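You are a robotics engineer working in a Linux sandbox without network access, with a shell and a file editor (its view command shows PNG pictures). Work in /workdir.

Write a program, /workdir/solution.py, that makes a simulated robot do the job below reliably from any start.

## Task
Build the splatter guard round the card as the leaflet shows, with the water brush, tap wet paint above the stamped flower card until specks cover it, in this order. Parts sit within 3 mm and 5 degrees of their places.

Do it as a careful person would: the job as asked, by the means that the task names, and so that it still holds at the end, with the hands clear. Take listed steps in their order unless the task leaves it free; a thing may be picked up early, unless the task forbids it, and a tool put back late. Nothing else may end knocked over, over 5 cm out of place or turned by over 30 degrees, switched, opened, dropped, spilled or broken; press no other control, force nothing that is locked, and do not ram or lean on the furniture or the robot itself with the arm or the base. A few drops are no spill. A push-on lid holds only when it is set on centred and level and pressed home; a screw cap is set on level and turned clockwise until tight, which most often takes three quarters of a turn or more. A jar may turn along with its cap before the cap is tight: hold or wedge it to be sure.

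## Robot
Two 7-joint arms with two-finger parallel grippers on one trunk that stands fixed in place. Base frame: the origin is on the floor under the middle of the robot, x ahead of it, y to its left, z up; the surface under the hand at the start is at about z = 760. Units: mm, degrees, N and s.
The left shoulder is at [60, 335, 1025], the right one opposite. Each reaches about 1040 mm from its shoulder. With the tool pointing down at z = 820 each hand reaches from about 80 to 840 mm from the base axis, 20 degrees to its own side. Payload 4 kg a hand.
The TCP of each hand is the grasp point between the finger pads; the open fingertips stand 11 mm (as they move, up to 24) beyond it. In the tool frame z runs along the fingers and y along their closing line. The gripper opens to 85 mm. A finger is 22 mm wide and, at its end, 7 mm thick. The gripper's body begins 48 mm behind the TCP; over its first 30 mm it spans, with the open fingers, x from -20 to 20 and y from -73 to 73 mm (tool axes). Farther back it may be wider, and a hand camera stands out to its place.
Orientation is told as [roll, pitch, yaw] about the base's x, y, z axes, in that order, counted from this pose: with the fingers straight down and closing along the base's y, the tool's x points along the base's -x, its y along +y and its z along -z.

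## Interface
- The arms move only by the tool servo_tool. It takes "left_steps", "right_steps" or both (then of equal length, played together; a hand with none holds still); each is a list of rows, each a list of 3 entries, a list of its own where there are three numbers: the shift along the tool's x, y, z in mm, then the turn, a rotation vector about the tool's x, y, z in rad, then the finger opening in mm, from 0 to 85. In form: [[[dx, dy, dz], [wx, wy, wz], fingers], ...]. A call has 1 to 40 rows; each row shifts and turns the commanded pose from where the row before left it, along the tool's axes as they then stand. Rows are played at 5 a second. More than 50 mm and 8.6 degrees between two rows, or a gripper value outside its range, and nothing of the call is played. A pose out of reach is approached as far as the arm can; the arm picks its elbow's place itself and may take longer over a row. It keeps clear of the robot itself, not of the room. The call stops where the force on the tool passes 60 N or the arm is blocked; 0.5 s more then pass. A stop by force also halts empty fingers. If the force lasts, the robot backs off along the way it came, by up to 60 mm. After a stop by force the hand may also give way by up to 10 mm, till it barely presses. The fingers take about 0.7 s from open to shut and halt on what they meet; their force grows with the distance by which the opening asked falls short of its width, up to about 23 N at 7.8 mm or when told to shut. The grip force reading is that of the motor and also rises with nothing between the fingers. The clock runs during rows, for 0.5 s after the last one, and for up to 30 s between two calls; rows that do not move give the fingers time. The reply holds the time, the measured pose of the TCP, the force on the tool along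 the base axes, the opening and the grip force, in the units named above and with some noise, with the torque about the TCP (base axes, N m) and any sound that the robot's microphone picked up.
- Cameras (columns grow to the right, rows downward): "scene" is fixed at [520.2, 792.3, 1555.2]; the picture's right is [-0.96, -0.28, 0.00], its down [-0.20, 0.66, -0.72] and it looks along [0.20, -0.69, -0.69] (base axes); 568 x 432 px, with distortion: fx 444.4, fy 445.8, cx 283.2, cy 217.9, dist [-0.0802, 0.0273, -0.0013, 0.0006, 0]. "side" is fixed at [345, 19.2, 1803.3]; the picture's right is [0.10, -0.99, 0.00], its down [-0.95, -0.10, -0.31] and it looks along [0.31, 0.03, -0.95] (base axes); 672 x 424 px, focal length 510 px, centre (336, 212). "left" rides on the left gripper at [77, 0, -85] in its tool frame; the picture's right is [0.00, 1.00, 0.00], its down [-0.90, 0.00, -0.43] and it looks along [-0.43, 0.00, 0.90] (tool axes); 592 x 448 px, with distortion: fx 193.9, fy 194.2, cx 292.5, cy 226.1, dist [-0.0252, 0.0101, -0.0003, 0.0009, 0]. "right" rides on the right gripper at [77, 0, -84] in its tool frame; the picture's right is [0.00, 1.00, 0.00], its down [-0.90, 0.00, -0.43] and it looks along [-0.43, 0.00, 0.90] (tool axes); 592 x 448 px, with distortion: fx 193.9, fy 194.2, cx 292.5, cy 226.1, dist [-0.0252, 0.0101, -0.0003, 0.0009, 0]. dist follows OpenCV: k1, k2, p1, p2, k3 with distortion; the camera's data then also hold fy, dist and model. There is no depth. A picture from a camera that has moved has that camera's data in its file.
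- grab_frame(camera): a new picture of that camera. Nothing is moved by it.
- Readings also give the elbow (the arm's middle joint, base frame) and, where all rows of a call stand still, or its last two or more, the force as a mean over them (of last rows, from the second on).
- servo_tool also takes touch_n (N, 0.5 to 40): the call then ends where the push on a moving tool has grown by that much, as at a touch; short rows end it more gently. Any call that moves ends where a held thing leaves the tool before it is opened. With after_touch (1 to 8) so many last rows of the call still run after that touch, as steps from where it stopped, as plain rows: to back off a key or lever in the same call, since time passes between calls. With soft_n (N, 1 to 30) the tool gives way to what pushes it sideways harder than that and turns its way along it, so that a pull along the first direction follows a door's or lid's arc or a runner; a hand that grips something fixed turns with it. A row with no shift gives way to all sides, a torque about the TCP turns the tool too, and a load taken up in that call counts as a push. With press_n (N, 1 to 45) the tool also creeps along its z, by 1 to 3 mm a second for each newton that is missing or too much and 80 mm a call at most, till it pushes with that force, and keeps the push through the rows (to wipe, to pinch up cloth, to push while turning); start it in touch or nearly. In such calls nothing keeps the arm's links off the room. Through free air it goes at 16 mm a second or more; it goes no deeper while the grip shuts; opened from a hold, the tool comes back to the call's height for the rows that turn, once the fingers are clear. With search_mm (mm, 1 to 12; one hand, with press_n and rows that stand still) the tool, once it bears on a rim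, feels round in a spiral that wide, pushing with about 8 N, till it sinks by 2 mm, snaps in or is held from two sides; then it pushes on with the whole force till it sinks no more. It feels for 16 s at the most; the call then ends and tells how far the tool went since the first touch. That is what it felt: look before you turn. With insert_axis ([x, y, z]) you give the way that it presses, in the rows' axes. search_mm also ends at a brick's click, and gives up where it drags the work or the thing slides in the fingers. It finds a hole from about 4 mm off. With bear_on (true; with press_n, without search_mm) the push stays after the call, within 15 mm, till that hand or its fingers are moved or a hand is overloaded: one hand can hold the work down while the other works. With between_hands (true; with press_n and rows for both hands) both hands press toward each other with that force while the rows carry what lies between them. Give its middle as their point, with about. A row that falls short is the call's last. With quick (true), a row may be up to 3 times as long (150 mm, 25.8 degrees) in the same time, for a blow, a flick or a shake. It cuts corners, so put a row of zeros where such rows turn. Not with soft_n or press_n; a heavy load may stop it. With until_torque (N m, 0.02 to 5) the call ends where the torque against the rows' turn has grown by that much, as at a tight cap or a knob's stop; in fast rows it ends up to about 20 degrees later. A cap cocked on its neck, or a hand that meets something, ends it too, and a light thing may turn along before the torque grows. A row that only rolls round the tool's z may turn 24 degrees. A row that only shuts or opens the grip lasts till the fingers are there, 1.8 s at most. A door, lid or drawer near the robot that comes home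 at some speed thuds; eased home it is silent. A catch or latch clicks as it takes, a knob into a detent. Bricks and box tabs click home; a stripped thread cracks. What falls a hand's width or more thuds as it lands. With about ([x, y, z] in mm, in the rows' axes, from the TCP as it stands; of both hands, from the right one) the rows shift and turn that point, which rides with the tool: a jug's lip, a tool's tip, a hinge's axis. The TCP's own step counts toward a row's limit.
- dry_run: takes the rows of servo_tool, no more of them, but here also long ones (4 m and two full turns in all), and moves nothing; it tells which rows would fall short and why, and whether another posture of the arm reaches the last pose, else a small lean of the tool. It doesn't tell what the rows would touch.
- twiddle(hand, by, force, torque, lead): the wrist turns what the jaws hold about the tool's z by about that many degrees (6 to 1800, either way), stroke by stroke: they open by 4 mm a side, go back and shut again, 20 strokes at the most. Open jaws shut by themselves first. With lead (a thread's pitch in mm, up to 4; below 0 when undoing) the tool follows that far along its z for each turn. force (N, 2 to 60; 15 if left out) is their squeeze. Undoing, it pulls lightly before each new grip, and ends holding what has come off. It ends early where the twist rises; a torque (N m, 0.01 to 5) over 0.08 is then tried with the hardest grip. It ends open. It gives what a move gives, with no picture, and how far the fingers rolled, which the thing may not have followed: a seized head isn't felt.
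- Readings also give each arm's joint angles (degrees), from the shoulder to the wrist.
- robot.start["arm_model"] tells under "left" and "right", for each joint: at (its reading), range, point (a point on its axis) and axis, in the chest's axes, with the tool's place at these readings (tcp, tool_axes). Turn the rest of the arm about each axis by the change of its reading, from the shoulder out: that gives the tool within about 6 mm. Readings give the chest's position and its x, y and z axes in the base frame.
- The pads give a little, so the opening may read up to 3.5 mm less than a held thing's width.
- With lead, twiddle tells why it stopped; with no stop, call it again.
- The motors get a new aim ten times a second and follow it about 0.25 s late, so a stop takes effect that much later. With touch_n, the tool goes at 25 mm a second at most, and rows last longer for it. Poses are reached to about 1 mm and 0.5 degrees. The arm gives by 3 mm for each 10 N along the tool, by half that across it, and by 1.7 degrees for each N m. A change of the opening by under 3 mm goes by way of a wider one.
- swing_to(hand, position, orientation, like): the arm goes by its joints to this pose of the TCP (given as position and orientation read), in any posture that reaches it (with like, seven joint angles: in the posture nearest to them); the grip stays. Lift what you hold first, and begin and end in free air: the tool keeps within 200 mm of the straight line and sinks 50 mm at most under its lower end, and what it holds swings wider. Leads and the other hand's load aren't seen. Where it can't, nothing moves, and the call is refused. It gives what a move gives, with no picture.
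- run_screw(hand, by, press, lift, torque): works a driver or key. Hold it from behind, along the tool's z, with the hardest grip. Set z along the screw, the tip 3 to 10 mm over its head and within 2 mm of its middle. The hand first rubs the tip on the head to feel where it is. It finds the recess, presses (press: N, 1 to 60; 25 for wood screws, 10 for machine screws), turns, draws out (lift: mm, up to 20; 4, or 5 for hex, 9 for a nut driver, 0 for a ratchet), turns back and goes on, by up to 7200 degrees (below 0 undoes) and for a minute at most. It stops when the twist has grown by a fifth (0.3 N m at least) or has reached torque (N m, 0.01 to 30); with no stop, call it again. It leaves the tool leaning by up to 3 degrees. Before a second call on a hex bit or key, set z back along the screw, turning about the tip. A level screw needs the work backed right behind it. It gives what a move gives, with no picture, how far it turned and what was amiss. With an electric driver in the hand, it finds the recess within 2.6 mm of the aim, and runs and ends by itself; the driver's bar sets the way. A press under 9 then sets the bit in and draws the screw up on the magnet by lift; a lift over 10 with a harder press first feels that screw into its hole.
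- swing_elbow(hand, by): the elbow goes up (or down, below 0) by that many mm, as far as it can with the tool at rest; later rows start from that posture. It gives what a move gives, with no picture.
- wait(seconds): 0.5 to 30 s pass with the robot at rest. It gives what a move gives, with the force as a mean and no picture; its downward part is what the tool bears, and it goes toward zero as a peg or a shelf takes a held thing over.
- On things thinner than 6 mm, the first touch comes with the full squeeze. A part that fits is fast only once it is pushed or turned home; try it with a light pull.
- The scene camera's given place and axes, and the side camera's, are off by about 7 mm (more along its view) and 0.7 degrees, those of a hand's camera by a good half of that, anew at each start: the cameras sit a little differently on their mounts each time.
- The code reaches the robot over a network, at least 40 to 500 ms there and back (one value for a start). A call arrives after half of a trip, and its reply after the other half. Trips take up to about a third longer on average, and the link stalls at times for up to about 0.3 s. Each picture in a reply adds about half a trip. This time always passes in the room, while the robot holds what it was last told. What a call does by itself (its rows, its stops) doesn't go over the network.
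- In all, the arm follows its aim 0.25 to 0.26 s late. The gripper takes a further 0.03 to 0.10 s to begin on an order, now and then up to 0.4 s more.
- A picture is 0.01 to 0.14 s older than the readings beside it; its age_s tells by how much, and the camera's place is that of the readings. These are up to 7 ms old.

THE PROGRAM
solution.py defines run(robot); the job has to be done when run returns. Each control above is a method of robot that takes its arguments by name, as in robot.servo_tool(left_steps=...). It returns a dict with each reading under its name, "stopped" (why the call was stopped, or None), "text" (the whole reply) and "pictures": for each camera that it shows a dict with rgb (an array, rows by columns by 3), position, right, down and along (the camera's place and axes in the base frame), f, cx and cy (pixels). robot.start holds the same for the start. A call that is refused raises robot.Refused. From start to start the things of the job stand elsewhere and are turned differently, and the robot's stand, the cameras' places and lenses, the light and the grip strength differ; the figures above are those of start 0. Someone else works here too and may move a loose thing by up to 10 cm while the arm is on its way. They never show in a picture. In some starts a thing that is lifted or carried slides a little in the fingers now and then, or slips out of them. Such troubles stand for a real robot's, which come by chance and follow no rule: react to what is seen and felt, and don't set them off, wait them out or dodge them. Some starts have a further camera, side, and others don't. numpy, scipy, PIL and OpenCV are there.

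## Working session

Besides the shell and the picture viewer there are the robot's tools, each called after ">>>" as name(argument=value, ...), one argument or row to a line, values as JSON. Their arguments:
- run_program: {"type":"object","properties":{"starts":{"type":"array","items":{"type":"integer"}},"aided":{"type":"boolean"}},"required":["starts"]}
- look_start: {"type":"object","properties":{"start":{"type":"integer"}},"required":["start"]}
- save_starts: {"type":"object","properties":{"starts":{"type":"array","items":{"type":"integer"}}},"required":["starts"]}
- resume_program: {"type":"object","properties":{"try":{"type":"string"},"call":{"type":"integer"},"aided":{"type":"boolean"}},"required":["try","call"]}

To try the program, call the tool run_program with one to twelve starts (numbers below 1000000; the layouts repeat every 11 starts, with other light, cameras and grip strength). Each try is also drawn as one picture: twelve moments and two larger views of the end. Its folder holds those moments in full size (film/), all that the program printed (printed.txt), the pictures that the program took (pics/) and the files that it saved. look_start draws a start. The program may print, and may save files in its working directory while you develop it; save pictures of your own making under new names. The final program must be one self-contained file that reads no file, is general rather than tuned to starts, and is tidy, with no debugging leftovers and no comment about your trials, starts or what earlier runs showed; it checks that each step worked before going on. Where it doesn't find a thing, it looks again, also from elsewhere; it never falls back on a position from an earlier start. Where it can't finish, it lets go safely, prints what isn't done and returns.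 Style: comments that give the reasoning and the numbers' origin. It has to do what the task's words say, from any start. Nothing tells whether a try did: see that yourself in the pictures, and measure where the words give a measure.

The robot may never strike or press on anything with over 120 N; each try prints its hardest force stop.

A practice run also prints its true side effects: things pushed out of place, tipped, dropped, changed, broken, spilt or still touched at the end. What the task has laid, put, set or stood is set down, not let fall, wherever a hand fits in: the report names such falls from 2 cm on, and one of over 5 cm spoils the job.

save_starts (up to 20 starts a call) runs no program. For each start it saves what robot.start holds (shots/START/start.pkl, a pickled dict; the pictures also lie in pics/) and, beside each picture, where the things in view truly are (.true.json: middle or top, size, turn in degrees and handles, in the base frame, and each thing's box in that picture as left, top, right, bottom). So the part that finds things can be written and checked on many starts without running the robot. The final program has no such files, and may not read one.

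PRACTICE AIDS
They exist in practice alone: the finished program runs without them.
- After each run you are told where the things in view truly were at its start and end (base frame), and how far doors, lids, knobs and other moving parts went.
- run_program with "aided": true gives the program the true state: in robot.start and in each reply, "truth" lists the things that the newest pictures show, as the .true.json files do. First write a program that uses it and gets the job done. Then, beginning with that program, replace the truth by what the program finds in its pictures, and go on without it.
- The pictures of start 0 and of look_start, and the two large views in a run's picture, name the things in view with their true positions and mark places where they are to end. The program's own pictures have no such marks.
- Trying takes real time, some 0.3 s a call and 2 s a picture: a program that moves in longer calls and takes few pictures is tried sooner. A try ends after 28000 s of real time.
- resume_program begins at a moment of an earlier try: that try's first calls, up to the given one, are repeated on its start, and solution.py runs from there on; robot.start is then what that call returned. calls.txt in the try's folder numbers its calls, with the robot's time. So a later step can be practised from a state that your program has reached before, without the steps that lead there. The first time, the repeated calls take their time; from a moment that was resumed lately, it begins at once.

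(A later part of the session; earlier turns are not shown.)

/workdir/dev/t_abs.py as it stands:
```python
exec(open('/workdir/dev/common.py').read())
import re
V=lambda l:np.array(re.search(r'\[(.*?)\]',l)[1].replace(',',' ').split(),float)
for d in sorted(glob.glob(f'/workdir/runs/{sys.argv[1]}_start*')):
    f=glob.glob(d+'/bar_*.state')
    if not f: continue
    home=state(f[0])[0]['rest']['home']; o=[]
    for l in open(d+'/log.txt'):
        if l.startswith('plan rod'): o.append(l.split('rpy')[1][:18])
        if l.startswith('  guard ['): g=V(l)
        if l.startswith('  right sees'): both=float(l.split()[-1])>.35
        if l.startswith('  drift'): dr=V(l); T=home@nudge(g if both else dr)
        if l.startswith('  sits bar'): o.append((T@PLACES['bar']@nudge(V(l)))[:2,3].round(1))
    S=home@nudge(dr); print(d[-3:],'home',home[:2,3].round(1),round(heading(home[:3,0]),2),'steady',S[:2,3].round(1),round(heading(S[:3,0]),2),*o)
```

```bash
cd /workdir; python3 dev/t_abs.py 080; for s in 229 233 225; do echo == $s; grep -E '^  (guard|right sees|drift)|=====|sits' runs/080_start$s/log.txt | cut -c1-110 | grep -v 'load' | awk '/guard/{g=$0;next} /right sees/{r=$0;next} /drift/{print g, r, $0; next} {print}' | sed 's/  */ /g' ; done
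```

```text
224 home [825.7 228.7] -0.05 steady [826.7 228.6] -0.08 [180. -40. 180.]', [647.1 228.1] [647.6 228.5] [647.3 229. ]
225 home [776.1 229.2] 0.18 steady [775.7 229.5] -0.1 [180.  20. 180.]', [595.8 228.9] [595.1 228.6] [595.4 228. ]
226 home [775.7 228.4] 0.24 steady [776.8 228.6] 0.58 [180. -20. 180.]', [596.1 227.2] [596.1 227.3] [596.1 227.2]
227 home [825.7 179. ] 0.03 steady [824.8 179.7] -0.38 [-158.8   18.7 -17 [645.3 180.7] [645.1 180.5] [645.3 181.1]
228 home [776.1 278.8] 0.04 steady [775.6 279. ] -0.18 [180.  40. 180.]', [595.5 280.3] [595.5 279.6] [595.3 279. ]
229 home [775.7 179.3] 0.18 steady [775.7 178.6] 0.4 [180.  40. 180.]', [596.3 178.4] [595.8 177.3] [596.3 176.6] [596.2 177.1]
230 home [775.3 228.8] -0.05 steady [775.6 228.9] -0.01 [180.  40. 180.]', [596.1 230.4] [596.  228.7] [595.8 228.6]
232 home [776.4 278.4] -0.14 steady [775.7 278.3] -0.12 [180.  20. 180.]', [595.3 278.3] [595.2 278.6] [595.3 278.7]
233 home [825.9 179.3] 0.17 steady [825.9 178.6] 0.16 [-154.6   37.2 -16 [645.7 178.2] [645.8 176.7] [645.8 176.7]
234 home [775.7 178.4] -0.05 steady [776.1 178.3] -0.17 [180. -40. 180.]', [595.9 179. ] [595.9 178.6] [595.8 179.3]
235 home [826.2 228.9] -0.04 steady [825.8 228.8] 0.25 [180. -40. 180.]', [646.2 230.1] [646.9 229.3] [646.7 229.6]
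== 229
===== left post
 guard [ 0.38 0.01 -0. 0. 0. -0.27] 0.65 right sees [-0.04 -0.23 -0.21] 0.71 drift [ 0.11 -0.03 -0. 0. 0. -0.08]
 guard [ 0.6 -0.01 -0. 0. -0. -0.17] 0.41 right sees [-0.25 -0.08 -0.34] 0.88 drift [ 0.22 -0.03 -0. 0. 0. -0.11]
 sits left post [-0.53 -0.18 -0.23 -0.15 -0.08 -0.01] 0.83 TRUE 
===== right post
 guard [ 0.22 -0.06 -0. -0. -0. -0.1 ] 0.78 right sees [ 0.06 -0.31 -0.17] 0.83 drift [ 0.23 -0.09 -0. -0. -0. -0.11]
 guard [ 0.42 -0.41 -0. -0. -0. -0.02] 0.72 right sees [-0.2 0.24 0.03] 0.46 drift [ 0.26 -0.15 -0. -0. -0. -0.08]
 sits right post [ 0.48 0.4 -0.27 -0.23 -0.25 0.26] 0.9 TRUE 
===== back
 guard [ 0.94 -0.1 -0. -0. -0. 0.06] 0.75 right sees [-0.31 -0.17 -0.33] 0.83 drift [ 0.41 -0.16 -0. -0. -0. -0.04]
 guard [ 0.41 -0.38 0. 0. -0. 0.32] 0.74 right sees [-0.49 0.02 -0.48] 0.64 drift [ 0.34 -0.22 -0. -0. -0. 0.07]
 sits back [-0.52 0.1 0.23 -0.15 -0.13 -0.23] 0.73 TRUE 
===== left side
 guard [-0.05 0.04 -0. 0. -0. -0.13] 0.68 right sees [ 0.45 -0.83 -0.3 ] 0.65 drift [ 0.29 -0.27 -0. -0. -0. 0.01]
 guard [-0.4 -0.02 -0.02 0. -0. -0.16] 0.63 right sees [ 0.42 -0.94 -0.04] 0.68 drift [ 0.14 -0.33 -0.01 0. -0. -0.04]
 guard [-0.05 0.08 -0.03 0.01 -0. -0.13] 0.67 right sees [ 0.23 -0.84 -0.26] 0.67 drift [ 0.12 -0.34 -0.01 0. -0. -0.07]
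 sits left side [-0.26 -0.04 0.74 0.84 -0.13 -0.08] 0.83 TRUE 
===== right side
 guard [-0.21 -0.65 -0.03 0. -0. -0.25] 0.77 right sees [ 0.3 -0.37 -0.1 ] 0.72 drift [ 0.07 -0.49 -0.02 0. -0. -0.12]
 guard [-0.29 -0.66 -0.06 0. -0.01 -0.24] 0.65 right sees [ 0.46 -0.51 -0.02] 0.6 drift [ 0.03 -0.62 -0.03 0. -0. -0.16]
 guard [-0.34 -0.66 -0.07 0. -0.01 -0.16] 0.73 right sees [ 0.46 -0.46 0.07] 0.62 drift [-0.01 -0.7 -0.04 0. -0.01 -0.16]
 sits right side [ 0.79 0.42 0.81 0.29 0.69 -0.03] 0.83 TRUE 
===== top
 guard [ 0.17 -0.38 -0.07 0. -0.01 -0.12] 0.58 right sees [ 0.22 -0.51 -0.33] 0.62 drift [ 0.08 -0.68 -0.05 0. -0.01 -0.15]
 guard [ 0.67 -0.95 -0.07 0. -0.01 -0.22] 0.59 right sees [-0.04 0.11 0.21] 0.6 drift [ 0.25 -0.74 -0.06 0. -0.01 -0.17]
 sits top [ 0.42 -0.12 -0.81 -0.56 0.01 0.46] 0.94 TRUE 
===== bar
 guard [ 0.05 -1.45 -0.08 0. -0.01 0.45] 0.73 right sees [0. 0. 0.] 0.0 drift [ 0.22 -0.85 -0.06 0. -0.01 -0.07]
 guard [ 0.98 -0.59 -0.05 0. -0.01 0.38] 0.59 right sees [0. 0. 0.] 0.0 drift [ 0.33 -0.81 -0.06 0. -0.01 -0.01]
 guard [ 0.33 0.19 -0.07 0. -0.01 0.38] 0.73 right sees [0. 0. 0.] 0.0 drift [ 0.33 -0.66 -0.06 0. -0.01 0.05]
 sits bar [ 0.51 -0.22 -0.63 0.01 -0.4 -0.15] 0.84 TRUE 
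 guard [-0.44 -0.76 -0.07 0. -0.01 0.26] 0.77 right sees [ 0.44 -0.17 0.22] 0.7 drift [ 0.17 -0.72 -0.06 0. -0.01 0.12]
 sits left post [ 0.39 -0.45 0.28 0.08 -0.18 -0.04] 0.42 TRUE 
 sits right post [ 0.01 0.01 -0.11 -0.06 0.06 0.43] 0.68 TRUE 
 sits back [-0. 0.14 0.18 0.02 -0.16 -0.43] 0.98 TRUE 
 sits left side [ 1.14 0.86 0.38 0.44 -0.42 -0.71] 0.84 TRUE 
 sits right side [ 0.14 0.75 -0.77 -0.07 -0.33 -0.45] 0.81 TRUE 
 sits top [ 0.43 -0.42 -0.47 -0.34 -0.01 0.09] 0.97 TRUE 
 sits bar [ 0.17 -0.53 0.29 -0. 0.5 -0.4 ] 0.89 TRUE 
 guard [-0.25 -0.81 -0.07 0. -0.01 0.28] 0.76 right sees [0.16 0.06 0.14] 0.7 drift [ 0.07 -0.74 -0.07 0. -0.01 0.17]
 sits left post [ 0.32 -0.75 0.37 -0.15 -0.17 0.68] 0.43 TRUE 
 sits right post [ 0.03 -0.05 0.18 -0. 0.18 0.23] 0.69 TRUE 
 sits back [ 0. 0.11 -0.02 0.01 -0.03 -0.26] 0.97 TRUE 
 sits left side [ 1.13 0.74 0.47 0.31 -0.32 -0.72] 0.82 TRUE 
 sits right side [-0.03 0.84 -0.32 -0.2 -0.18 -0.58] 0.83 TRUE 
 sits top [ 0.36 -0.46 -0.47 -0.36 -0.03 0.07] 0.96 TRUE 
 sits bar [-0.44 -0.86 0.15 0.02 0.16 -0.59] 0.92 TRUE 
===== put back
 guard [-0.44 -0.4 -0.08 0. -0.01 0.33] 0.8 right sees [ 0.51 -0.21 0.21] 0.69 drift [-0.01 -0.67 -0.07 0. -0.01 0.22]
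 sits left post [ 0.47 -0.44 0.11 0.17 -0.15 0.27] 0.42 TRUE 
 sits right post [ 0.16 0.03 -0. 0. 0.22 0.03] 0.7 TRUE 
 sits back [ 0. 0.07 -0.01 0.01 -0.01 -0.19] 0.95 TRUE 
 sits left side [ 1.15 0.89 0.45 0.36 -0.32 -0.68] 0.81 TRUE 
 sits right side [ 0.15 0.77 -0.9 -0.13 -0.42 -0.47] 0.8 TRUE 
 sits top [ 0.37 -0.52 -0.57 -0.26 -0.05 0.05] 0.95 TRUE 
 sits bar [-0.21 -0.94 0.24 -0.03 0.53 -0.63] 0.89 TRUE 
== 233
===== left post
 guard [ 0.96 0.14 -0. 0. -0. -0.07] 0.52 right sees [-0.81 0.04 -0.61] 0.71 drift [ 0.17 0.05 -0. 0. -0. -0.02]
 guard [ 0.87 0.27 -0. 0. -0. -0.29] 0.52 right sees [-0.49 -0.13 -0.64] 0.84 drift [ 0.31 0.1 -0. 0. -0. -0.1 ]
 guard [ 0.14 -0.09 -0. 0. -0. -0.26] 0.86 right sees [ 0.09 0.07 -0.19] 0.86 drift [ 0.27 0.05 -0. 0. -0. -0.15]
 sits left post [ 0.63 -0.47 -0.21 -0.33 -0.08 -0.14] 0.87 TRUE 
===== right post
 guard [ 0.72 -1.53 -0.01 -0. -0. -0.26] 0.74 right sees [-0.43 0.98 0.08] 0.91 drift [ 0.34 -0.27 -0. -0. -0. -0.18]
 guard [ 0.45 -1.39 -0.01 -0. -0. -0.15] 0.82 right sees [-0.21 0.66 0.09] 0.67 drift [ 0.34 -0.51 -0.01 -0. -0. -0.17]
 sits right post [ 0.13 0.96 -0.57 0.12 -0.2 0.18] 0.92 TRUE 
===== back
 guard [ 1.09 -0.18 -0.04 0.01 -0. -0.13] 0.76 right sees [-0.43 0.59 -0.77] 0.85 drift [ 0.5 -0.32 -0.01 0. -0. -0.16]
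 guard [ 0.23 -0.65 -0.04 0.01 -0. -0.11] 0.73 right sees [-0.15 0.33 -0.47] 0.69 drift [ 0.4 -0.37 -0.02 0. -0. -0.14]
 sits back [ 0.43 -0.46 -0.79 -0.13 0.05 0.1 ] 0.8 TRUE 
===== left side
 guard [-0.25 0.04 -0.05 0.01 -0. -0.18] 0.71 right sees [ 0.48 -0.49 -0.47] 0.7 drift [ 0.28 -0.32 -0.03 0. -0. -0.16]
 guard [-0.16 -0.15 -0.08 0.01 -0. -0.17] 0.65 right sees [ 0.48 -0.52 -0.33] 0.71 drift [ 0.22 -0.35 -0.04 0.01 -0. -0.16]
 guard [-0.66 -0.33 -0.1 0.02 -0.01 -0.11] 0.72 right sees [ 0.97 -0.37 -0.39] 0.71 drift [ 0.1 -0.4 -0.06 0.01 -0. -0.14]
 sits left side [2.03 0.23 0.55 1.02 0.09 0.11] 0.87 TRUE 
===== right side
 guard [-0.22 -1. -0.1 0.02 -0.01 -0.16] 0.77 right sees [ 0.08 0.18 -0.12] 0.77 drift [ 0.01 -0.55 -0.07 0.01 -0. -0.15]
 guard [-0.61 -1.2 -0.13 0.01 -0.01 -0.17] 0.65 right sees [0.54 0.18 0.02] 0.67 drift [-0.09 -0.72 -0.09 0.01 -0.01 -0.15]
 guard [-0.66 -0.89 -0.15 0.01 -0.01 -0.14] 0.74 right sees [ 0.59 -0.02 0.04] 0.68 drift [-0.17 -0.77 -0.11 0.01 -0.01 -0.15]
 sits right side [-0.17 0.87 0.62 0.86 0.83 -0.09] 0.86 TRUE 
===== top
 guard [-0.51 -1.66 -0.15 0.01 -0.01 0.35] 0.7 right sees [-0.1 1.02 -0.03] 0.66 drift [-0.29 -0.89 -0.12 0.01 -0.01 0.05]
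 guard [-0.07 -1.18 -0.15 0.01 -0.01 -0.11] 0.69 right sees [-0.08 0.42 0.07] 0.63 drift [-0.24 -0.91 -0.13 0.01 -0.01 0. ]
 sits top [ 0.23 -0.13 -0.78 -0.36 0.16 0.11] 0.95 TRUE 
===== bar
 guard [ 0.73 -0.01 -0.16 0.01 -0.01 0.16] 0.77 right sees [0. 0. 0.] 0.0 drift [-0.09 -0.78 -0.14 0.01 -0.01 0.03]
 guard [ 0.87 0.07 -0.12 0.01 -0.01 0.07] 0.68 right sees [0. 0. 0.] 0.0 drift [ 0.05 -0.65 -0.13 0.01 -0.01 0.03]
 guard [ 0.51 0.1 -0.13 0.01 -0.01 0.17] 0.77 right sees [0. 0. 0.] 0.0 drift [ 0.12 -0.54 -0.13 0.01 -0.01 0.05]
 sits bar [ 0.1 0.29 -0.67 -0.02 -0.17 0.06] 0.87 TRUE 
 guard [-0.55 -1.11 -0.14 0.01 -0.01 -0.05] 0.8 right sees [0.93 0.45 0.04] 0.74 drift [ 0.06 -0.64 -0.14 0.01 -0.01 0.02]
 sits left post [ 0.99 0.2 0.29 0.21 0.47 -0.29] 0.39 TRUE 
 sits right post [ 0.26 0.38 0.12 -0.04 0.39 1.17] 0.78 TRUE 
 sits back [-0. 0.17 0.2 0.03 -0.15 -0.29] 1.0 TRUE 
 sits left side [ 0.33 0.5 0.73 0.48 -0.02 -0.04] 0.84 TRUE 
 sits right side [-0.09 0.86 -0.23 0.03 0.2 -0.34] 0.82 TRUE 
 sits top [ 0.61 -0.66 -0.69 -0.21 0.1 -0.11] 0.98 TRUE 
 sits bar [-1.11 -0.45 0.4 0.12 0.14 0.26] 0.87 TRUE 
===== put back
 guard [-0.52 -1.1 -0.16 0.01 -0.02 -0.1 ] 0.76 right sees [ 0.65 0.62 -0.16] 0.76 drift [-0.02 -0.69 -0.14 0.01 -0.01 -0.01]
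 sits left post [ 0.05 -0.7 0.31 -0.03 -0.17 0.36] 0.36 TRUE 
 sits right post [ 0.18 0.24 -0.01 0.08 0.14 0.87] 0.76 TRUE 
 sits back [-0. -0.21 0.43 -0.02 -0.15 -0.08] 1.0 TRUE 
 sits left side [ 0.28 0.23 0.78 0.45 -0.13 -0.09] 0.85 TRUE 
 sits right side [-0.11 0.82 -0.16 0.24 0.1 -0.36] 0.82 TRUE 
 sits top [ 0.34 -0.39 -0.53 -0.18 0.11 -0.05] 0.98 TRUE 
 sits bar [-1.36 -0.43 0.29 0.12 0.07 0.24] 0.92 TRUE 
== 225
===== left post
 guard [ 0.63 0.63 -0. 0. 0. -0.45] 0.61 right sees [ 0.08 -0.56 -0.41] 0.74 drift [ 0.2 0.1 -0. 0. 0. -0.15]
 guard [ 0.36 0.76 -0. 0. 0. -0.24] 0.69 right sees [ 0.09 -0.6 -0.47] 0.86 drift [ 0.26 0.21 -0. 0. 0. -0.18]
 sits left post [ 0.03 -0.42 0.41 -0.07 -0.17 0.75] 0.88 TRUE 
===== right post
 guard [ 0.41 -0.81 -0.01 -0. -0. -0.27] 0.75 right sees [-0.24 0.67 0.18] 0.89 drift [ 0.27 0. -0. -0. -0. -0.21]
 guard [-0.03 -1.13 -0.01 -0. -0. -0.2 ] 0.74 right sees [0.09 0.56 0.18] 0.75 drift [ 0.2 -0.25 -0.01 -0. -0. -0.21]
 sits right post [ 0.65 1.38 -1.56 -0.05 -0.17 0.69] 0.96 TRUE 
===== back
 guard [ 0.68 0.29 -0.04 0. -0. -0.4 ] 0.79 right sees [-0.38 -0.19 -0.14] 0.86 drift [ 0.28 -0.12 -0.02 0. -0. -0.26]
 guard [ 0.15 0.24 -0.06 0. -0. -0.08] 0.82 right sees [-0.17 -0.12 -0.45] 0.69 drift [ 0.22 -0.03 -0.03 0. -0. -0.21]
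 sits back [-0.03 -0.72 -0.55 -0.13 -0.11 0.12] 0.82 TRUE 
===== left side
 guard [-0.88 0.42 -0.06 0. -0. -0.22] 0.66 right sees [ 0.51 -0.42 -0.11] 0.73 drift [-0.04 0.04 -0.04 0. -0. -0.21]
 guard [-1.13 0.06 -0.07 0. -0.01 -0.06] 0.6 right sees [ 0.51 -0.52 -0.3 ] 0.71 drift [-0.29 -0.03 -0.05 0. -0. -0.17]
 guard [-0.89 0.54 -0.08 0. -0.01 -0.09] 0.7 right sees [ 0.37 -0.92 -0.33] 0.72 drift [-0.41 0. -0.06 0. -0. -0.14]
 sits left side [ 0.76 -0.05 0.73 -0.37 0.09 -0.06] 0.83 TRUE 
===== right side
 guard [-0.93 -0.56 -0.08 0. -0.01 -0.17] 0.75 right sees [ 0.56 -0.1 0.16] 0.8 drift [-0.48 -0.18 -0.06 0. -0.01 -0.15]
 guard [-1.01 0.38 -0.1 0. -0.01 -0.28] 0.68 right sees [ 0.68 -0.19 0.05] 0.68 drift [-0.54 -0.04 -0.07 0. -0.01 -0.19]
 guard [-0.51 -0.01 -0.11 0. -0.02 -0.13] 0.77 right sees [ 0.15 0.28 -0.05] 0.7 drift [-0.51 0.01 -0.09 0. -0.01 -0.17]
 sits right side [ 0.1 -0.13 -0.54 -0.24 0.13 0.25] 0.87 TRUE 
===== top
 guard [ 0.28 -0.09 -0.11 0. -0.02 -0.15] 0.48 right sees [-0.83 0.6 -0.12] 0.68 drift [-0.4 0.07 -0.09 0. -0.01 -0.16]
 guard [ 0.13 0.19 -0.11 0. -0.02 -0.09] 0.63 right sees [-0.34 0.18 0.02] 0.65 drift [-0.29 0.13 -0.1 0. -0.01 -0.14]
 sits top [-0.26 -0.16 -0.54 -0.1 0.03 -0.47] 0.97 TRUE 
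===== bar
 guard [-0.26 0.98 -0.13 0. -0.02 -0.13] 0.76 right sees [ 0.57 -0.34 -0.26] 0.75 drift [-0.2 0.34 -0.11 0. -0.02 -0.14]
 guard [-1.1 -0.69 -0.14 -0. -0.02 0.74] 0.65 right sees [-0.38 1.09 0.64] 0.69 drift [-0.53 0.19 -0.12 0. -0.02 0.44]
 guard [-0.19 0.66 -0.16 -0. -0.02 -0.39] 0.79 right sees [ 0.25 -0.09 -0.16] 0.81 drift [-0.39 0.32 -0.13 -0. -0.02 -0.09]
 sits bar [-1.62 0.09 -0.71 -0.03 0.26 0.97] 0.79 TRUE 
 guard [-0.74 0.56 -0.17 -0. -0.02 -0.49] 0.78 right sees [ 1.09 -0.34 0.24] 0.78 drift [-0.33 0.34 -0.14 -0. -0.02 -0.21]
 sits left post [-0.36 -0.71 0.79 0.61 0.67 -0.45] 0.51 TRUE 
 sits right post [ 0.45 0.23 0.36 0.07 0.07 -0.14] 0.73 TRUE 
 sits back [-0. -0.11 0.21 -0.01 -0.03 0.08] 0.97 TRUE 
 sits left side [-1.88 -1. 1.06 0.56 -0. 0.37] 0.85 TRUE 
 sits right side [ 0.29 -0.75 0.23 0.02 0.21 0.52] 0.86 TRUE 
 sits top [ 0.1 -0.33 -0.38 -0.06 0.16 -0.23] 0.98 TRUE 
 sits bar [-2.15 0.14 0.76 0.1 0.74 1.02] 0.83 TRUE 
===== put back
 guard [-0.5 0.36 -0.18 -0. -0.03 -0.45] 0.75 right sees [ 0.42 -0.25 0.06] 0.77 drift [-0.32 0.31 -0.16 -0. -0.02 -0.28]
 sits left post [-0.27 -1.05 0.98 0.04 0.53 -0.42] 0.47 TRUE 
 sits right post [ 0.31 0.1 0.21 0.03 -0.09 -0.15] 0.73 TRUE 
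 sits back [ 0.01 -0.63 0.33 -0.07 0.14 0.96] 0.96 TRUE 
 sits left side [-1.84 -0.97 1.06 0.51 0.01 0.31] 0.85 TRUE 
 sits right side [ 0.18 -0.85 0.03 -0.1 0.01 0.57] 0.86 TRUE 
 sits top [ 0.03 -0.33 -0.4 -0.01 0.15 -0.24] 0.98 TRUE 
 sits bar [-2.38 0.11 0.62 0.02 0.7 0.97] 0.86 TRUE 
```

```bash
cd /workdir; sed -n 260,475p src/60_bench.py
```

```text
                self.drag_clear(thing)
            raise Trouble(f"no hand can get at the {thing.shape.name}")
        log("plan", thing.shape.name, best[0], [(brief(g.T), g.opening) for g in best[1]])
        chain = [g._replace(plain=g.T) for g in best[1][:-1]] + best[1][-1:]      # only the last grasp renames
        return list(zip((last, other, last)[-len(chain):], chain))[bool(thing.hand):]

    # ------------------------------------------------------------ measuring things again

    def confirm(self, thing, pictures):
        """Measure a thing that lies still, or learn that someone has moved it."""
        # Moved along its length, it would still fit by its long edges.
        length = thing.shape.boxes[:, 1, 0].max()
        moved = [thing.T @ shift(x) for x in 8 * np.arange(-length // 8, length // 8 + 1)]
        T, score = refit(thing.shape, thing.T, moved, pictures, (2, 2, 0.2, 0.1, 0.1, 2), self.screens(thing))
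        if score < 0.73 * thing.shape.proof:
            thing.lost = True
            raise Trouble(f"the {thing.shape.name} is not where it was")
        thing.T = T

    def inspect(self, thing, pictures):
        """Measure a held thing: it can slide over the pads and pivot between them."""
        hand = self.measured(thing.hand)
        # Held by two edges, it can also rock; the pads' faces keep anything else square.
        rocks = thing.grasp.width > 50 or thing.grasp.width == 26
        freedom = (1, 0.1, 1, 1 if rocks else 0.1, 1, 0.1)
        # Rival poses, in steps of 7 mm and 7 degrees: first the likely ones, then all.
        likely = [(x, 0, z, 0, a, 0) for x, z, a in itertools.product((-1, 0, 1), repeat=3)]
        likely += [(*(-k * unit(hand[2, :3] * (1, 0, 1))), 0, 0, 0) for k in (2, 3, 4)]
        likely += [(0, 0, 0, k, 0, 0) for k in (-3, -2, -1, 1, 2, 3) if rocks]
        for steps in (likely, itertools.product(range(-2, 3), [0], range(-2, 4), [0], range(-4, 5), [0])):
            slid = [hand @ shift(z=12) @ nudge(7 * np.array(step)) @ shift(z=-12) @ thing.T for step in steps]
            T, score = refit(thing.shape, self.where(thing), slid, pictures, freedom, self.screens(thing), hand[:3, :3])
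            if score > (0.35 if thing.shape is BRUSH else 0.58):    # the brush's clear barrel shows few edges
                break
        if score < 0.3:
            raise Trouble(f"the {thing.shape.name} can't be made out in the {thing.hand} hand")
        # The fingers hide most of a post, so it is known better from where it stood.
        if thing.shape is not POST or max(apart(T, self.where(thing))) > 1.2:
            thing.T = inv(hand) @ T

    # ------------------------------------------------------------ taking hold and letting go

    def pinch(self, hand):
        """Hold the brush with about 5.5 N: much more pumps water from its barrel, less lets it creep out.

        The left hand sets this by feel. The right one holds the stiff head, which is 1 mm thinner.
        """
        # The opening goes in steps of 0.3, each worth up to 4 N, so ever more is let pass on the light side.
        for slack in (1.2, 1.3, 1.6, 2, 3):
            order = self.light - (hand == "right")
            self.go(hand, order + 4.6, order, *REST)    # from 3 mm or less, the fingers would chatter at full force
            excess = self.last[hand + "_finger_force"] - 5.5
            log("  pinch", hand, self.light, excess + 5.5, self.opening(hand))
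            if -slack < excess < 1 or excess < -4.3 or hand == "right":
                break
            self.light = float(np.clip(self.light + excess / 5, 10.3, 11.8))
        return excess > -4.3

    def grip(self, hand, thing, grasp):
        """Close the fingers, which stand round the thing, and open those of the hand that had it."""
        giver, T = thing.hand, self.where(thing) @ grasp.T
        self.settle(hand, T)
        if grasp.feel:      # nearly shut first, as the fingertips swing down while they close
            self.move(hand, grasp.width + 6)
            self.touch(hand, 9 * T[:3, 2], 2)
        stood = self.measured(hand)
        if thing.shape is BRUSH:
            self.move(hand, 20.5)     # by steps, as the pads' impact also pumps
            held = self.pinch(hand)
        else:
            self.go(hand, 0, 0)
            held = max(grasp.width - 4.5, 1) < self.opening(hand) < grasp.width + (6 if giver else 3.5)
        if not held:
            thing.lost = giver is None
            raise Trouble(f"the fingers missed the {thing.shape.name}")
        # The pads centre and square the thing; along them it stays as it stood.
        thing.T = nudge(as_nudge(inv(stood) @ T) * [1, 0, 1, 0, 1, 0]) @ inv(grasp.plain)
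        thing.hand, thing.grasp = hand, grasp
        if giver:
            self.go(giver, min(self.opening(giver) + 16, 85), HOLD)     # a thing that settles may be told as lost
            self.check_holds()

    def take(self, hand, thing, grasp):
        """Come in along the fingers and grip a thing that lies still or is held out by the other hand."""
        giver = thing.hand
        expected = self.where(thing)
        self.travel(hand, expected @ grasp.T @ shift(z=-55), grasp.opening)
        if not giver and self.wrist_bend(hand) < 0:     # it has come down the wrong way round
            self.park(hand)
            self.travel(hand, expected @ grasp.T @ shift(z=-55))
        if giver:
            self.inspect(thing, [self.look(hand), self.look(giver)])
        else:
            self.confirm(thing, [self.look(hand)])
        if max(apart(expected, self.where(thing))) > 8:
            raise Trouble(f"the {thing.shape.name} has shifted, so the grasp is to be chosen anew")
        T = self.where(thing) @ grasp.T
        self.move(hand, T @ shift(z=-40), step=12)
        if self.go(hand, T, *REST, step=5, touch_n=8) and apart(T, self.measured(hand))[0] > 3:
            thing.lost = giver is None
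            raise Trouble(f"the fingers met something on their way to the {thing.shape.name}")
        self.grip(hand, thing, grasp)
        if giver:
            self.move(giver, self.aim[giver] @ shift(z=-70), step=15)

    def lift(self, hand):
        """Straight up, until the load is out of any slot or groove even if it slides."""
        thing, points = self.load(hand), self.obstacles(hand, other_hand=False)
        free = (up for up in range(20, 80, 10) if gap(shift(z=up) @ self.where(thing), thing.shape.boxes, points) > 4)
        self.move(hand, shift(z=next(free, 80) + SLIDE) @ self.aim[hand], step=8)

    def fetch(self, thing, ends, last="left", lift=True):
        """Get the thing into the hand `last`, by way of the other one if need be."""
        for hand in OTHER:
            if self.wrist_bend(hand) < -25:      # a wrist bent upward may come down the wrong way round
                self.park(hand)
        for hand, grasp in self.plan(thing, ends, last):
            if thing.hand:
                self.offer(thing, hand, grasp)
                self.take(hand, thing, grasp)
            else:
                self.make_way(OTHER[hand])
                self.take(hand, thing, grasp)
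                if lift or hand != last:
                    self.lift(hand)

    def release(self, hand):
        thing = self.load(hand)
        thing.T, thing.hand = self.where(thing), None
        self.move(hand, min(thing.grasp.width + 16, 85), HOLD, self.aim[hand] @ shift(z=-50), *REST, step=12)

    def set_down(self, hand, T):
        """Lower the load from above the pose T until the table takes it, and let go."""
        thing = self.load(hand)
        self.travel(hand, shift(z=SLIDE + 15) @ T @ inv(thing.T))
        with contextlib.suppress(Trouble):
            self.inspect(thing, [self.look(hand)])
        self.move(hand, shift(z=10) @ T @ inv(thing.T), HOLD, step=8)
        self.touch(hand, (0, 0, -12), 2.5)
        self.check_holds()
        self.release(hand)

    # ------------------------------------------------------------ after a mishap

    def back_off(self):
        """Get both hands into free air: an empty one back along its fingers, then a full one straight up."""
        for hand in sorted(OTHER, key=lambda hand: bool(self.load(hand))):
            self.resync(hand)
            with contextlib.suppress(Trouble):
                if self.room(self.aim[hand], self.opening(hand), self.obstacles(hand), self.load(hand)) > 25:
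                    continue
                if self.load(hand):
                    self.lift(hand)
                else:
                    opening = min(max(self.order[hand], self.opening(hand) + 6), 85)
                    self.move(hand, opening, HOLD, self.aim[hand] @ shift(z=-55), step=12)

    def drag(self, thing, motions, opening=0):
        """Press the fingertips on a thing and draw it along, by the first of the motions that a hand has room for."""
        own, points = apply(thing.T, thing.shape.skin), self.obstacles("left", thing, other_hand=False)
        tops = [p for p in own[::5] if own[np.linalg.norm((own - p)[:, :2], axis=1) < 14, 2].max() < p[2] + 5]
        length = thing.shape.skin[:, 0].max()
        spots = [min(tops, key=lambda p: np.linalg.norm(p - apply(thing.T, k * length * X) - 10 * Z))
                 for k in (0, -0.4, 0.4, -0.8, 0.8)]
        thing.lost = True
        for motion, spot, twist, hand in itertools.product(motions, spots, range(-90, 90, 15), OTHER):
            T = tool(spot + fingertip(opening) * Z, twist=wrap(heading(thing.T[:3, 0]) + twist, 180))
            way = [shift(z=50) @ T, T, shift(*(motion @ T - T)[:3, 3] / 2) @ T, motion @ T]
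            if all(strain(hand, U) < 1.2 and gap(U, hand_boxes(opening, 3), points) > 3 for U in way):
                log("drag", thing.shape.name, hand, brief(T), brief(motion @ T))
                self.make_way(OTHER[hand])
                self.travel(hand, way[0], opening)
                self.move(hand, shift(z=12) @ T, HOLD, step=10)
                if self.touch(hand, (0, 0, -18), 2):
                    self.go(hand, motion @ self.aim[hand], step=5, swing=3, press_n=3)      # under what slides the mat
                    self.resync(hand)
                self.move(hand, shift(z=60) @ self.aim[hand], step=10)
                return

    def drag_clear(self, thing):
        """Draw a thing that is hemmed in 70 mm along, where it runs into least and ends up most in the open."""
        points, boxes = self.obstacles("left", thing, other_hand=False), thing.shape.boxes
        points = points[(points[:, 2] > lowest(thing.T, boxes) + 2) & inside(thing.T, boxes, points, 110)]

        def cost(way):
            met = np.any([inside(shift(*(far * way)) @ thing.T, boxes, points) for far in np.arange(6, 70, 2.5)], 0)
            return 5 * met.sum() + inside(shift(*(70 * way)) @ thing.T, boxes, points, 35).sum()

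        ways = sorted((bearing(heading(thing.T[:3, 0]) + a) for a in range(0, 360, 30)), key=cost)
        ways = [way for way in ways if thing.T[0, 3] + 70 * way[0] > 400]       # not toward the table's edge
        self.drag(thing, [shift(*(70 * way)) for way in ways[:5]])

    def put_aside(self, hand):
        """Set the load down as it hangs, on a free spot near the robot, to be found and taken anew."""
        thing, points = self.load(hand), self.obstacles(hand, other_hand=False)
        self.make_way(OTHER[hand])
        poses = []
        for x, y, tilt, twist in itertools.product((430, 380, 500), range(-300, 301, 100), (0, 30, 60), (0, 90, -90)):
            T = tool((x, y, 0), tilt, twist, twist)
            T[2, 3] = self.floor(T[:3, 3]) - min(lowest(T @ thing.T, thing.shape.boxes), lowest(T, hand_boxes(0)) - 4)
            room = min(gap(T, hand_boxes(85), points), gap(T @ thing.T, thing.shape.boxes, points))
            poses.append((40 - room + 20 * strain(hand, T) + 0.5 * (T @ thing.T)[2, 3], T @ thing.T))
        self.set_down(hand, min(poses, key=first)[1])
        thing.lost = True

    def stand_clear(self):
        """End with both hands empty and away from the work."""
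        if not self.things:     # they haven't come near the table yet
            return
        self.back_off()
        for hand in OTHER:
            with contextlib.suppress(Trouble, self.robot.Refused):
                if self.load(hand):
                    self.put_aside(hand)
                if self.room(self.aim[hand], self.opening(hand), self.obstacles(hand)) < 35:
                    self.park(hand)
```

```bash
cd /workdir; cat dev/t_gerr.py; cat dev/devkit.py; ls -d runs/07[4-9]* runs/08*; du -sh runs; df -h . | tail -1; nproc
```

```text
import re,glob,numpy as np,collections,sys
np.set_printoptions(precision=2,suppress=True,linewidth=170)
V=lambda s:np.array(s.split(),float)
E=collections.defaultdict(list)
for d in sorted(glob.glob('/workdir/runs/07[2379]_start*')+glob.glob('/workdir/runs/08*_start*')):
    L=open(d+'/log.txt').read().split('\n'); home=None; step='';row=[]
    for l in L:
        if l.startswith('  found') and home is None:
            home=V(re.search(r'\[(.*?)\]',l)[1])[:2]; yaw=V(re.search(r'rpy\[(.*?)\]',l)[1])[2]; true=np.round((home-[776,179])/50)*50+[776,179]; h=home-true
        if l.startswith('====='): step=l[6:].split(' ')[-1] if 'load' not in l else 'check'
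        if l.startswith('===== put'): step='check'
        if l.startswith('  guard ['): gv=V(re.search(r'\[(.*?)\]',l)[1]); g=gv[:2]+h
        if l.startswith('  right sees'):
            if float(l.split()[-1])>.35: r=g+V(re.search(r'\[(.*?)\]',l)[1])[:2]; E[step].append(np.r_[g,gv[5]+yaw,r]); row.append(r)
        if l.startswith('  sits bar'): step='check'
    if row: print(d[-12:],'home',h,yaw,'right mean',np.mean(row,0),'sd',np.std(row,0))
for k,v in E.items(): v=np.array(v); print(k,len(v),'mean',v.mean(0),'sd',v.std(0),'avg sd',((v[:,:2]+v[:,3:])/2).std(0))

# ==== development only ====
import pickle, time, os
np.set_printoptions(precision=2, suppress=True, linewidth=200)
_LOG = open('log.txt', 'w', buffering=1)
def log(*a):
    print(*[np.round(x, 2) if isinstance(x, float) else x for x in a], file=_LOG)
def brief(T):
    return f"{np.round(T[:3,3],1)} rpy{np.round(Rotation.from_matrix(T[:3,:3]).as_euler('xyz',degrees=True),1)}"
class Spy:
    """logs calls, keeps pictures and the newest truth"""
    def __init__(s, robot):
        s.r, s.start, s.Refused, s.n, s.truth = robot, robot.start, robot.Refused, 0, robot.start.get('truth')
        s.seen = {}; s.read = robot.start; s.c0 = time.process_time()
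    def __getattr__(s, name):
        def call(**kw):
            cpu = time.process_time() - s.c0
            try: r = getattr(s.r, name)(**kw)
            except s.Refused as e: log('REFUSED',name,e); raise
            s.n += 1
            s.truth = r.get('truth', s.truth)
            for nm in {t['name'] for t in s.truth or []}: s.seen[nm]=[t for t in s.truth if t['name']==nm]
            if 't' in r:
                s.read = r
                hs = [h for h in OTHER if h + '_steps' in kw or kw.get('hand') == h] or ['left']
                extra = {k: str(v)[:75 if k=='stopped' else 200] for k, v in r.items() if not k.startswith(('stopped in', 'left_', 'right_', 'chest', 'left joints', 'right joints')) and k not in ('text', 't', 'truth', 'pictures') and v}
                log(f"#{s.n+BASE} t{r['t']}", name if name != 'servo_tool' else '', *[f"{h[0].upper()}{len(kw.get(h+'_steps',[]))} {r[h+'_position']} F{r[h+'_force']} w{r[h+'_gripper_width']}" + (f" q{np.round(r[h+'_joint angles']).astype(int).tolist()} e{r[h+'_elbow'][2]:.0f}" if len(kw.get(h+'_steps',[]))>7 and 'touch_n' not in kw else '') for h in hs], {k: (np.round(np.array(v,float),2).tolist()) for k, v in kw.items() if 'steps' not in k and k!='hand'} or '', extra or '', f'cpu{cpu:.1f}' if cpu > 1 else '')
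            elif name == 'grab_frame':
                pickle.dump(dict(r, read={k: v for k, v in s.read.items() if k not in ('pictures', 'truth')}), open(f'p{s.n+BASE:03d}.pkl', 'wb'))
                log(f"#{s.n+BASE} pic {kw['camera']}", f'cpu{cpu:.1f}' if cpu > 1 else '')
            elif 'fall short' in r['text']: log(f'#{s.n}', r['text'])
            s.c0 = time.process_time()
            return r
        return call
    def true(s, word):
        return [(t['centre'], t.get('yaw'), t.get('tilt'), t.get('foot_top_z'), t.get('now')) for t in s.truth or [] if word in t['name']]
def save(s,name):
    ix=lambda t: None if t is None else s.things.index(t)
    pickle.dump(dict(eyes={h:(e.mount,e.gain) for h,e in s.eyes.items()},things=[dict(vars(t),shape=t.shape.name,grasp=t.grasp and tuple(t.grasp)) for t in s.things],
        refs={k:ix(v) for k,v in vars(s).items() if isinstance(v,Thing)},placed={k:ix(t) for k,t in s.placed.items()},
        rest={k:v for k,v in vars(s).items() if k not in ('robot','last','eyes','things','placed') and not isinstance(v,Thing)},read={k:v for k,v in s.last.items() if k not in('pictures','truth')}),open(f'{name}_{s.robot.n+BASE}.state','wb')); log('SAVED',name,'call',s.robot.n+BASE)
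def restore(s,f):
    global BASE
    BASE=int(f.split('_')[-1][:-6])
    d=pickle.load(open(f,'rb')); sh={x.name:x for x in globals().values() if isinstance(x,Shape)}
    for h,e in s.eyes.items(): e.mount,e.gain=d['eyes'][h]
    for v in d['things']:
        t=s.add(None,None); vars(t).update(v,shape=sh[v['shape']],grasp=v['grasp'] and Grasp(*v['grasp']))
    vars(s).update(d['rest']); vars(s).update({k:s.things[i] for k,i in d['refs'].items()}); s.placed={k:s.things[i] for k,i in d['placed'].items()}
BASE=0
def true_error(s,name):
    tr=getattr(s.robot,'seen',{}); w={POST:'post',SHORT:'short',LONG:'long',BRACE:'brace',ROD:'rod'}[STEPS[name][0]]
    r=tr.get('green guard rail'); c=[t for k,v in tr.items() if w in k for t in v]
    if not(r and c): return ''
    R=level(*r[0]['centre'][:2],777,r[0]['yaw']+90); e=[(apply(inv(R),t['centre'])-PLACES[name][:3,3]-[0,0,1.5*(w=='post')],t['yaw'],t.get('tilt')) for t in c]
    return *min(e,key=lambda x:np.linalg.norm(x[0])),r[0]['centre']
def true_brush(s):
    g=lambda n:[np.array(x['centre']) for x in s.robot.truth or [] if x['name']==n]
    b,f=g('water brush'),g('water brush tuft') or g('water brush head')
    if not(b and f): return ''
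    L=inv(s.where(s.brush)); return apply(L,b[0]),apply(L,f[0])
_OLD=np.zeros((0,3))
def log_specks(s,p,frame,pts,counts,shares):
    global _OLD
    now=apply(inv(frame),pts); new=[q for q in now if not len(_OLD) or np.linalg.norm(_OLD-q,axis=1).min()>1.5]; _OLD=np.vstack([_OLD,*new])
    np.save(f'new{s.robot.n+BASE:03d}.npy',np.reshape(new,(-1,3)))
    G=apply(frame,plane_grid(np.arange(125,-125,-.4),np.arange(85,-85,-.4),0))
    cv2.imwrite(f'card{s.robot.n+BASE:03d}.png',np.clip(sample(p.balanced(),p.project(G),cv2.INTER_CUBIC),0,255).astype(np.uint8)[...,::-1])
    log('  specks',len(now),'new',len(new),'mid',np.median(np.reshape(new or [[0,0,0]],(-1,3)),0)[:2].round(),'sd',np.std(np.reshape(new or [[0,0,0]],(-1,3)),0)[:2].round(),'cells',counts.T.tolist(),'shares',(shares.T*9.9).astype(int).tolist())
def true_thing(s,shape):
    w=shape.name.split()[0]
    return 'TRUE',[(t['centre'],t.get('yaw'),t.get('tilt')) for k,v in getattr(s.robot,'seen',{}).items() if w in k and 'cover' not in k for t in v]
runs/074_start138
runs/074_start142
runs/074_start207
runs/075_start132
runs/075_start134
runs/075_start136
runs/075_start138
runs/076_start132
runs/076_start134
runs/076_start136
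runs/076_start138
runs/077_start212
runs/077_start213
runs/077_start214
runs/077_start215
runs/077_start216
runs/077_start217
runs/077_start218
runs/077_start219
runs/077_start220
runs/077_start221
runs/077_start222
runs/077_start223
runs/078_start222
runs/079_start215
runs/079_start217
runs/079_start218
runs/079_start220
runs/079_start221
runs/079_start222
runs/080_start224
runs/080_start225
runs/080_start226
runs/080_start227
runs/080_start228
runs/080_start229
runs/080_start230
runs/080_start231
runs/080_start232
runs/080_start233
runs/080_start234
runs/080_start235
11G	runs
/dev/vda        252G   12G   70G  15% /
2
```

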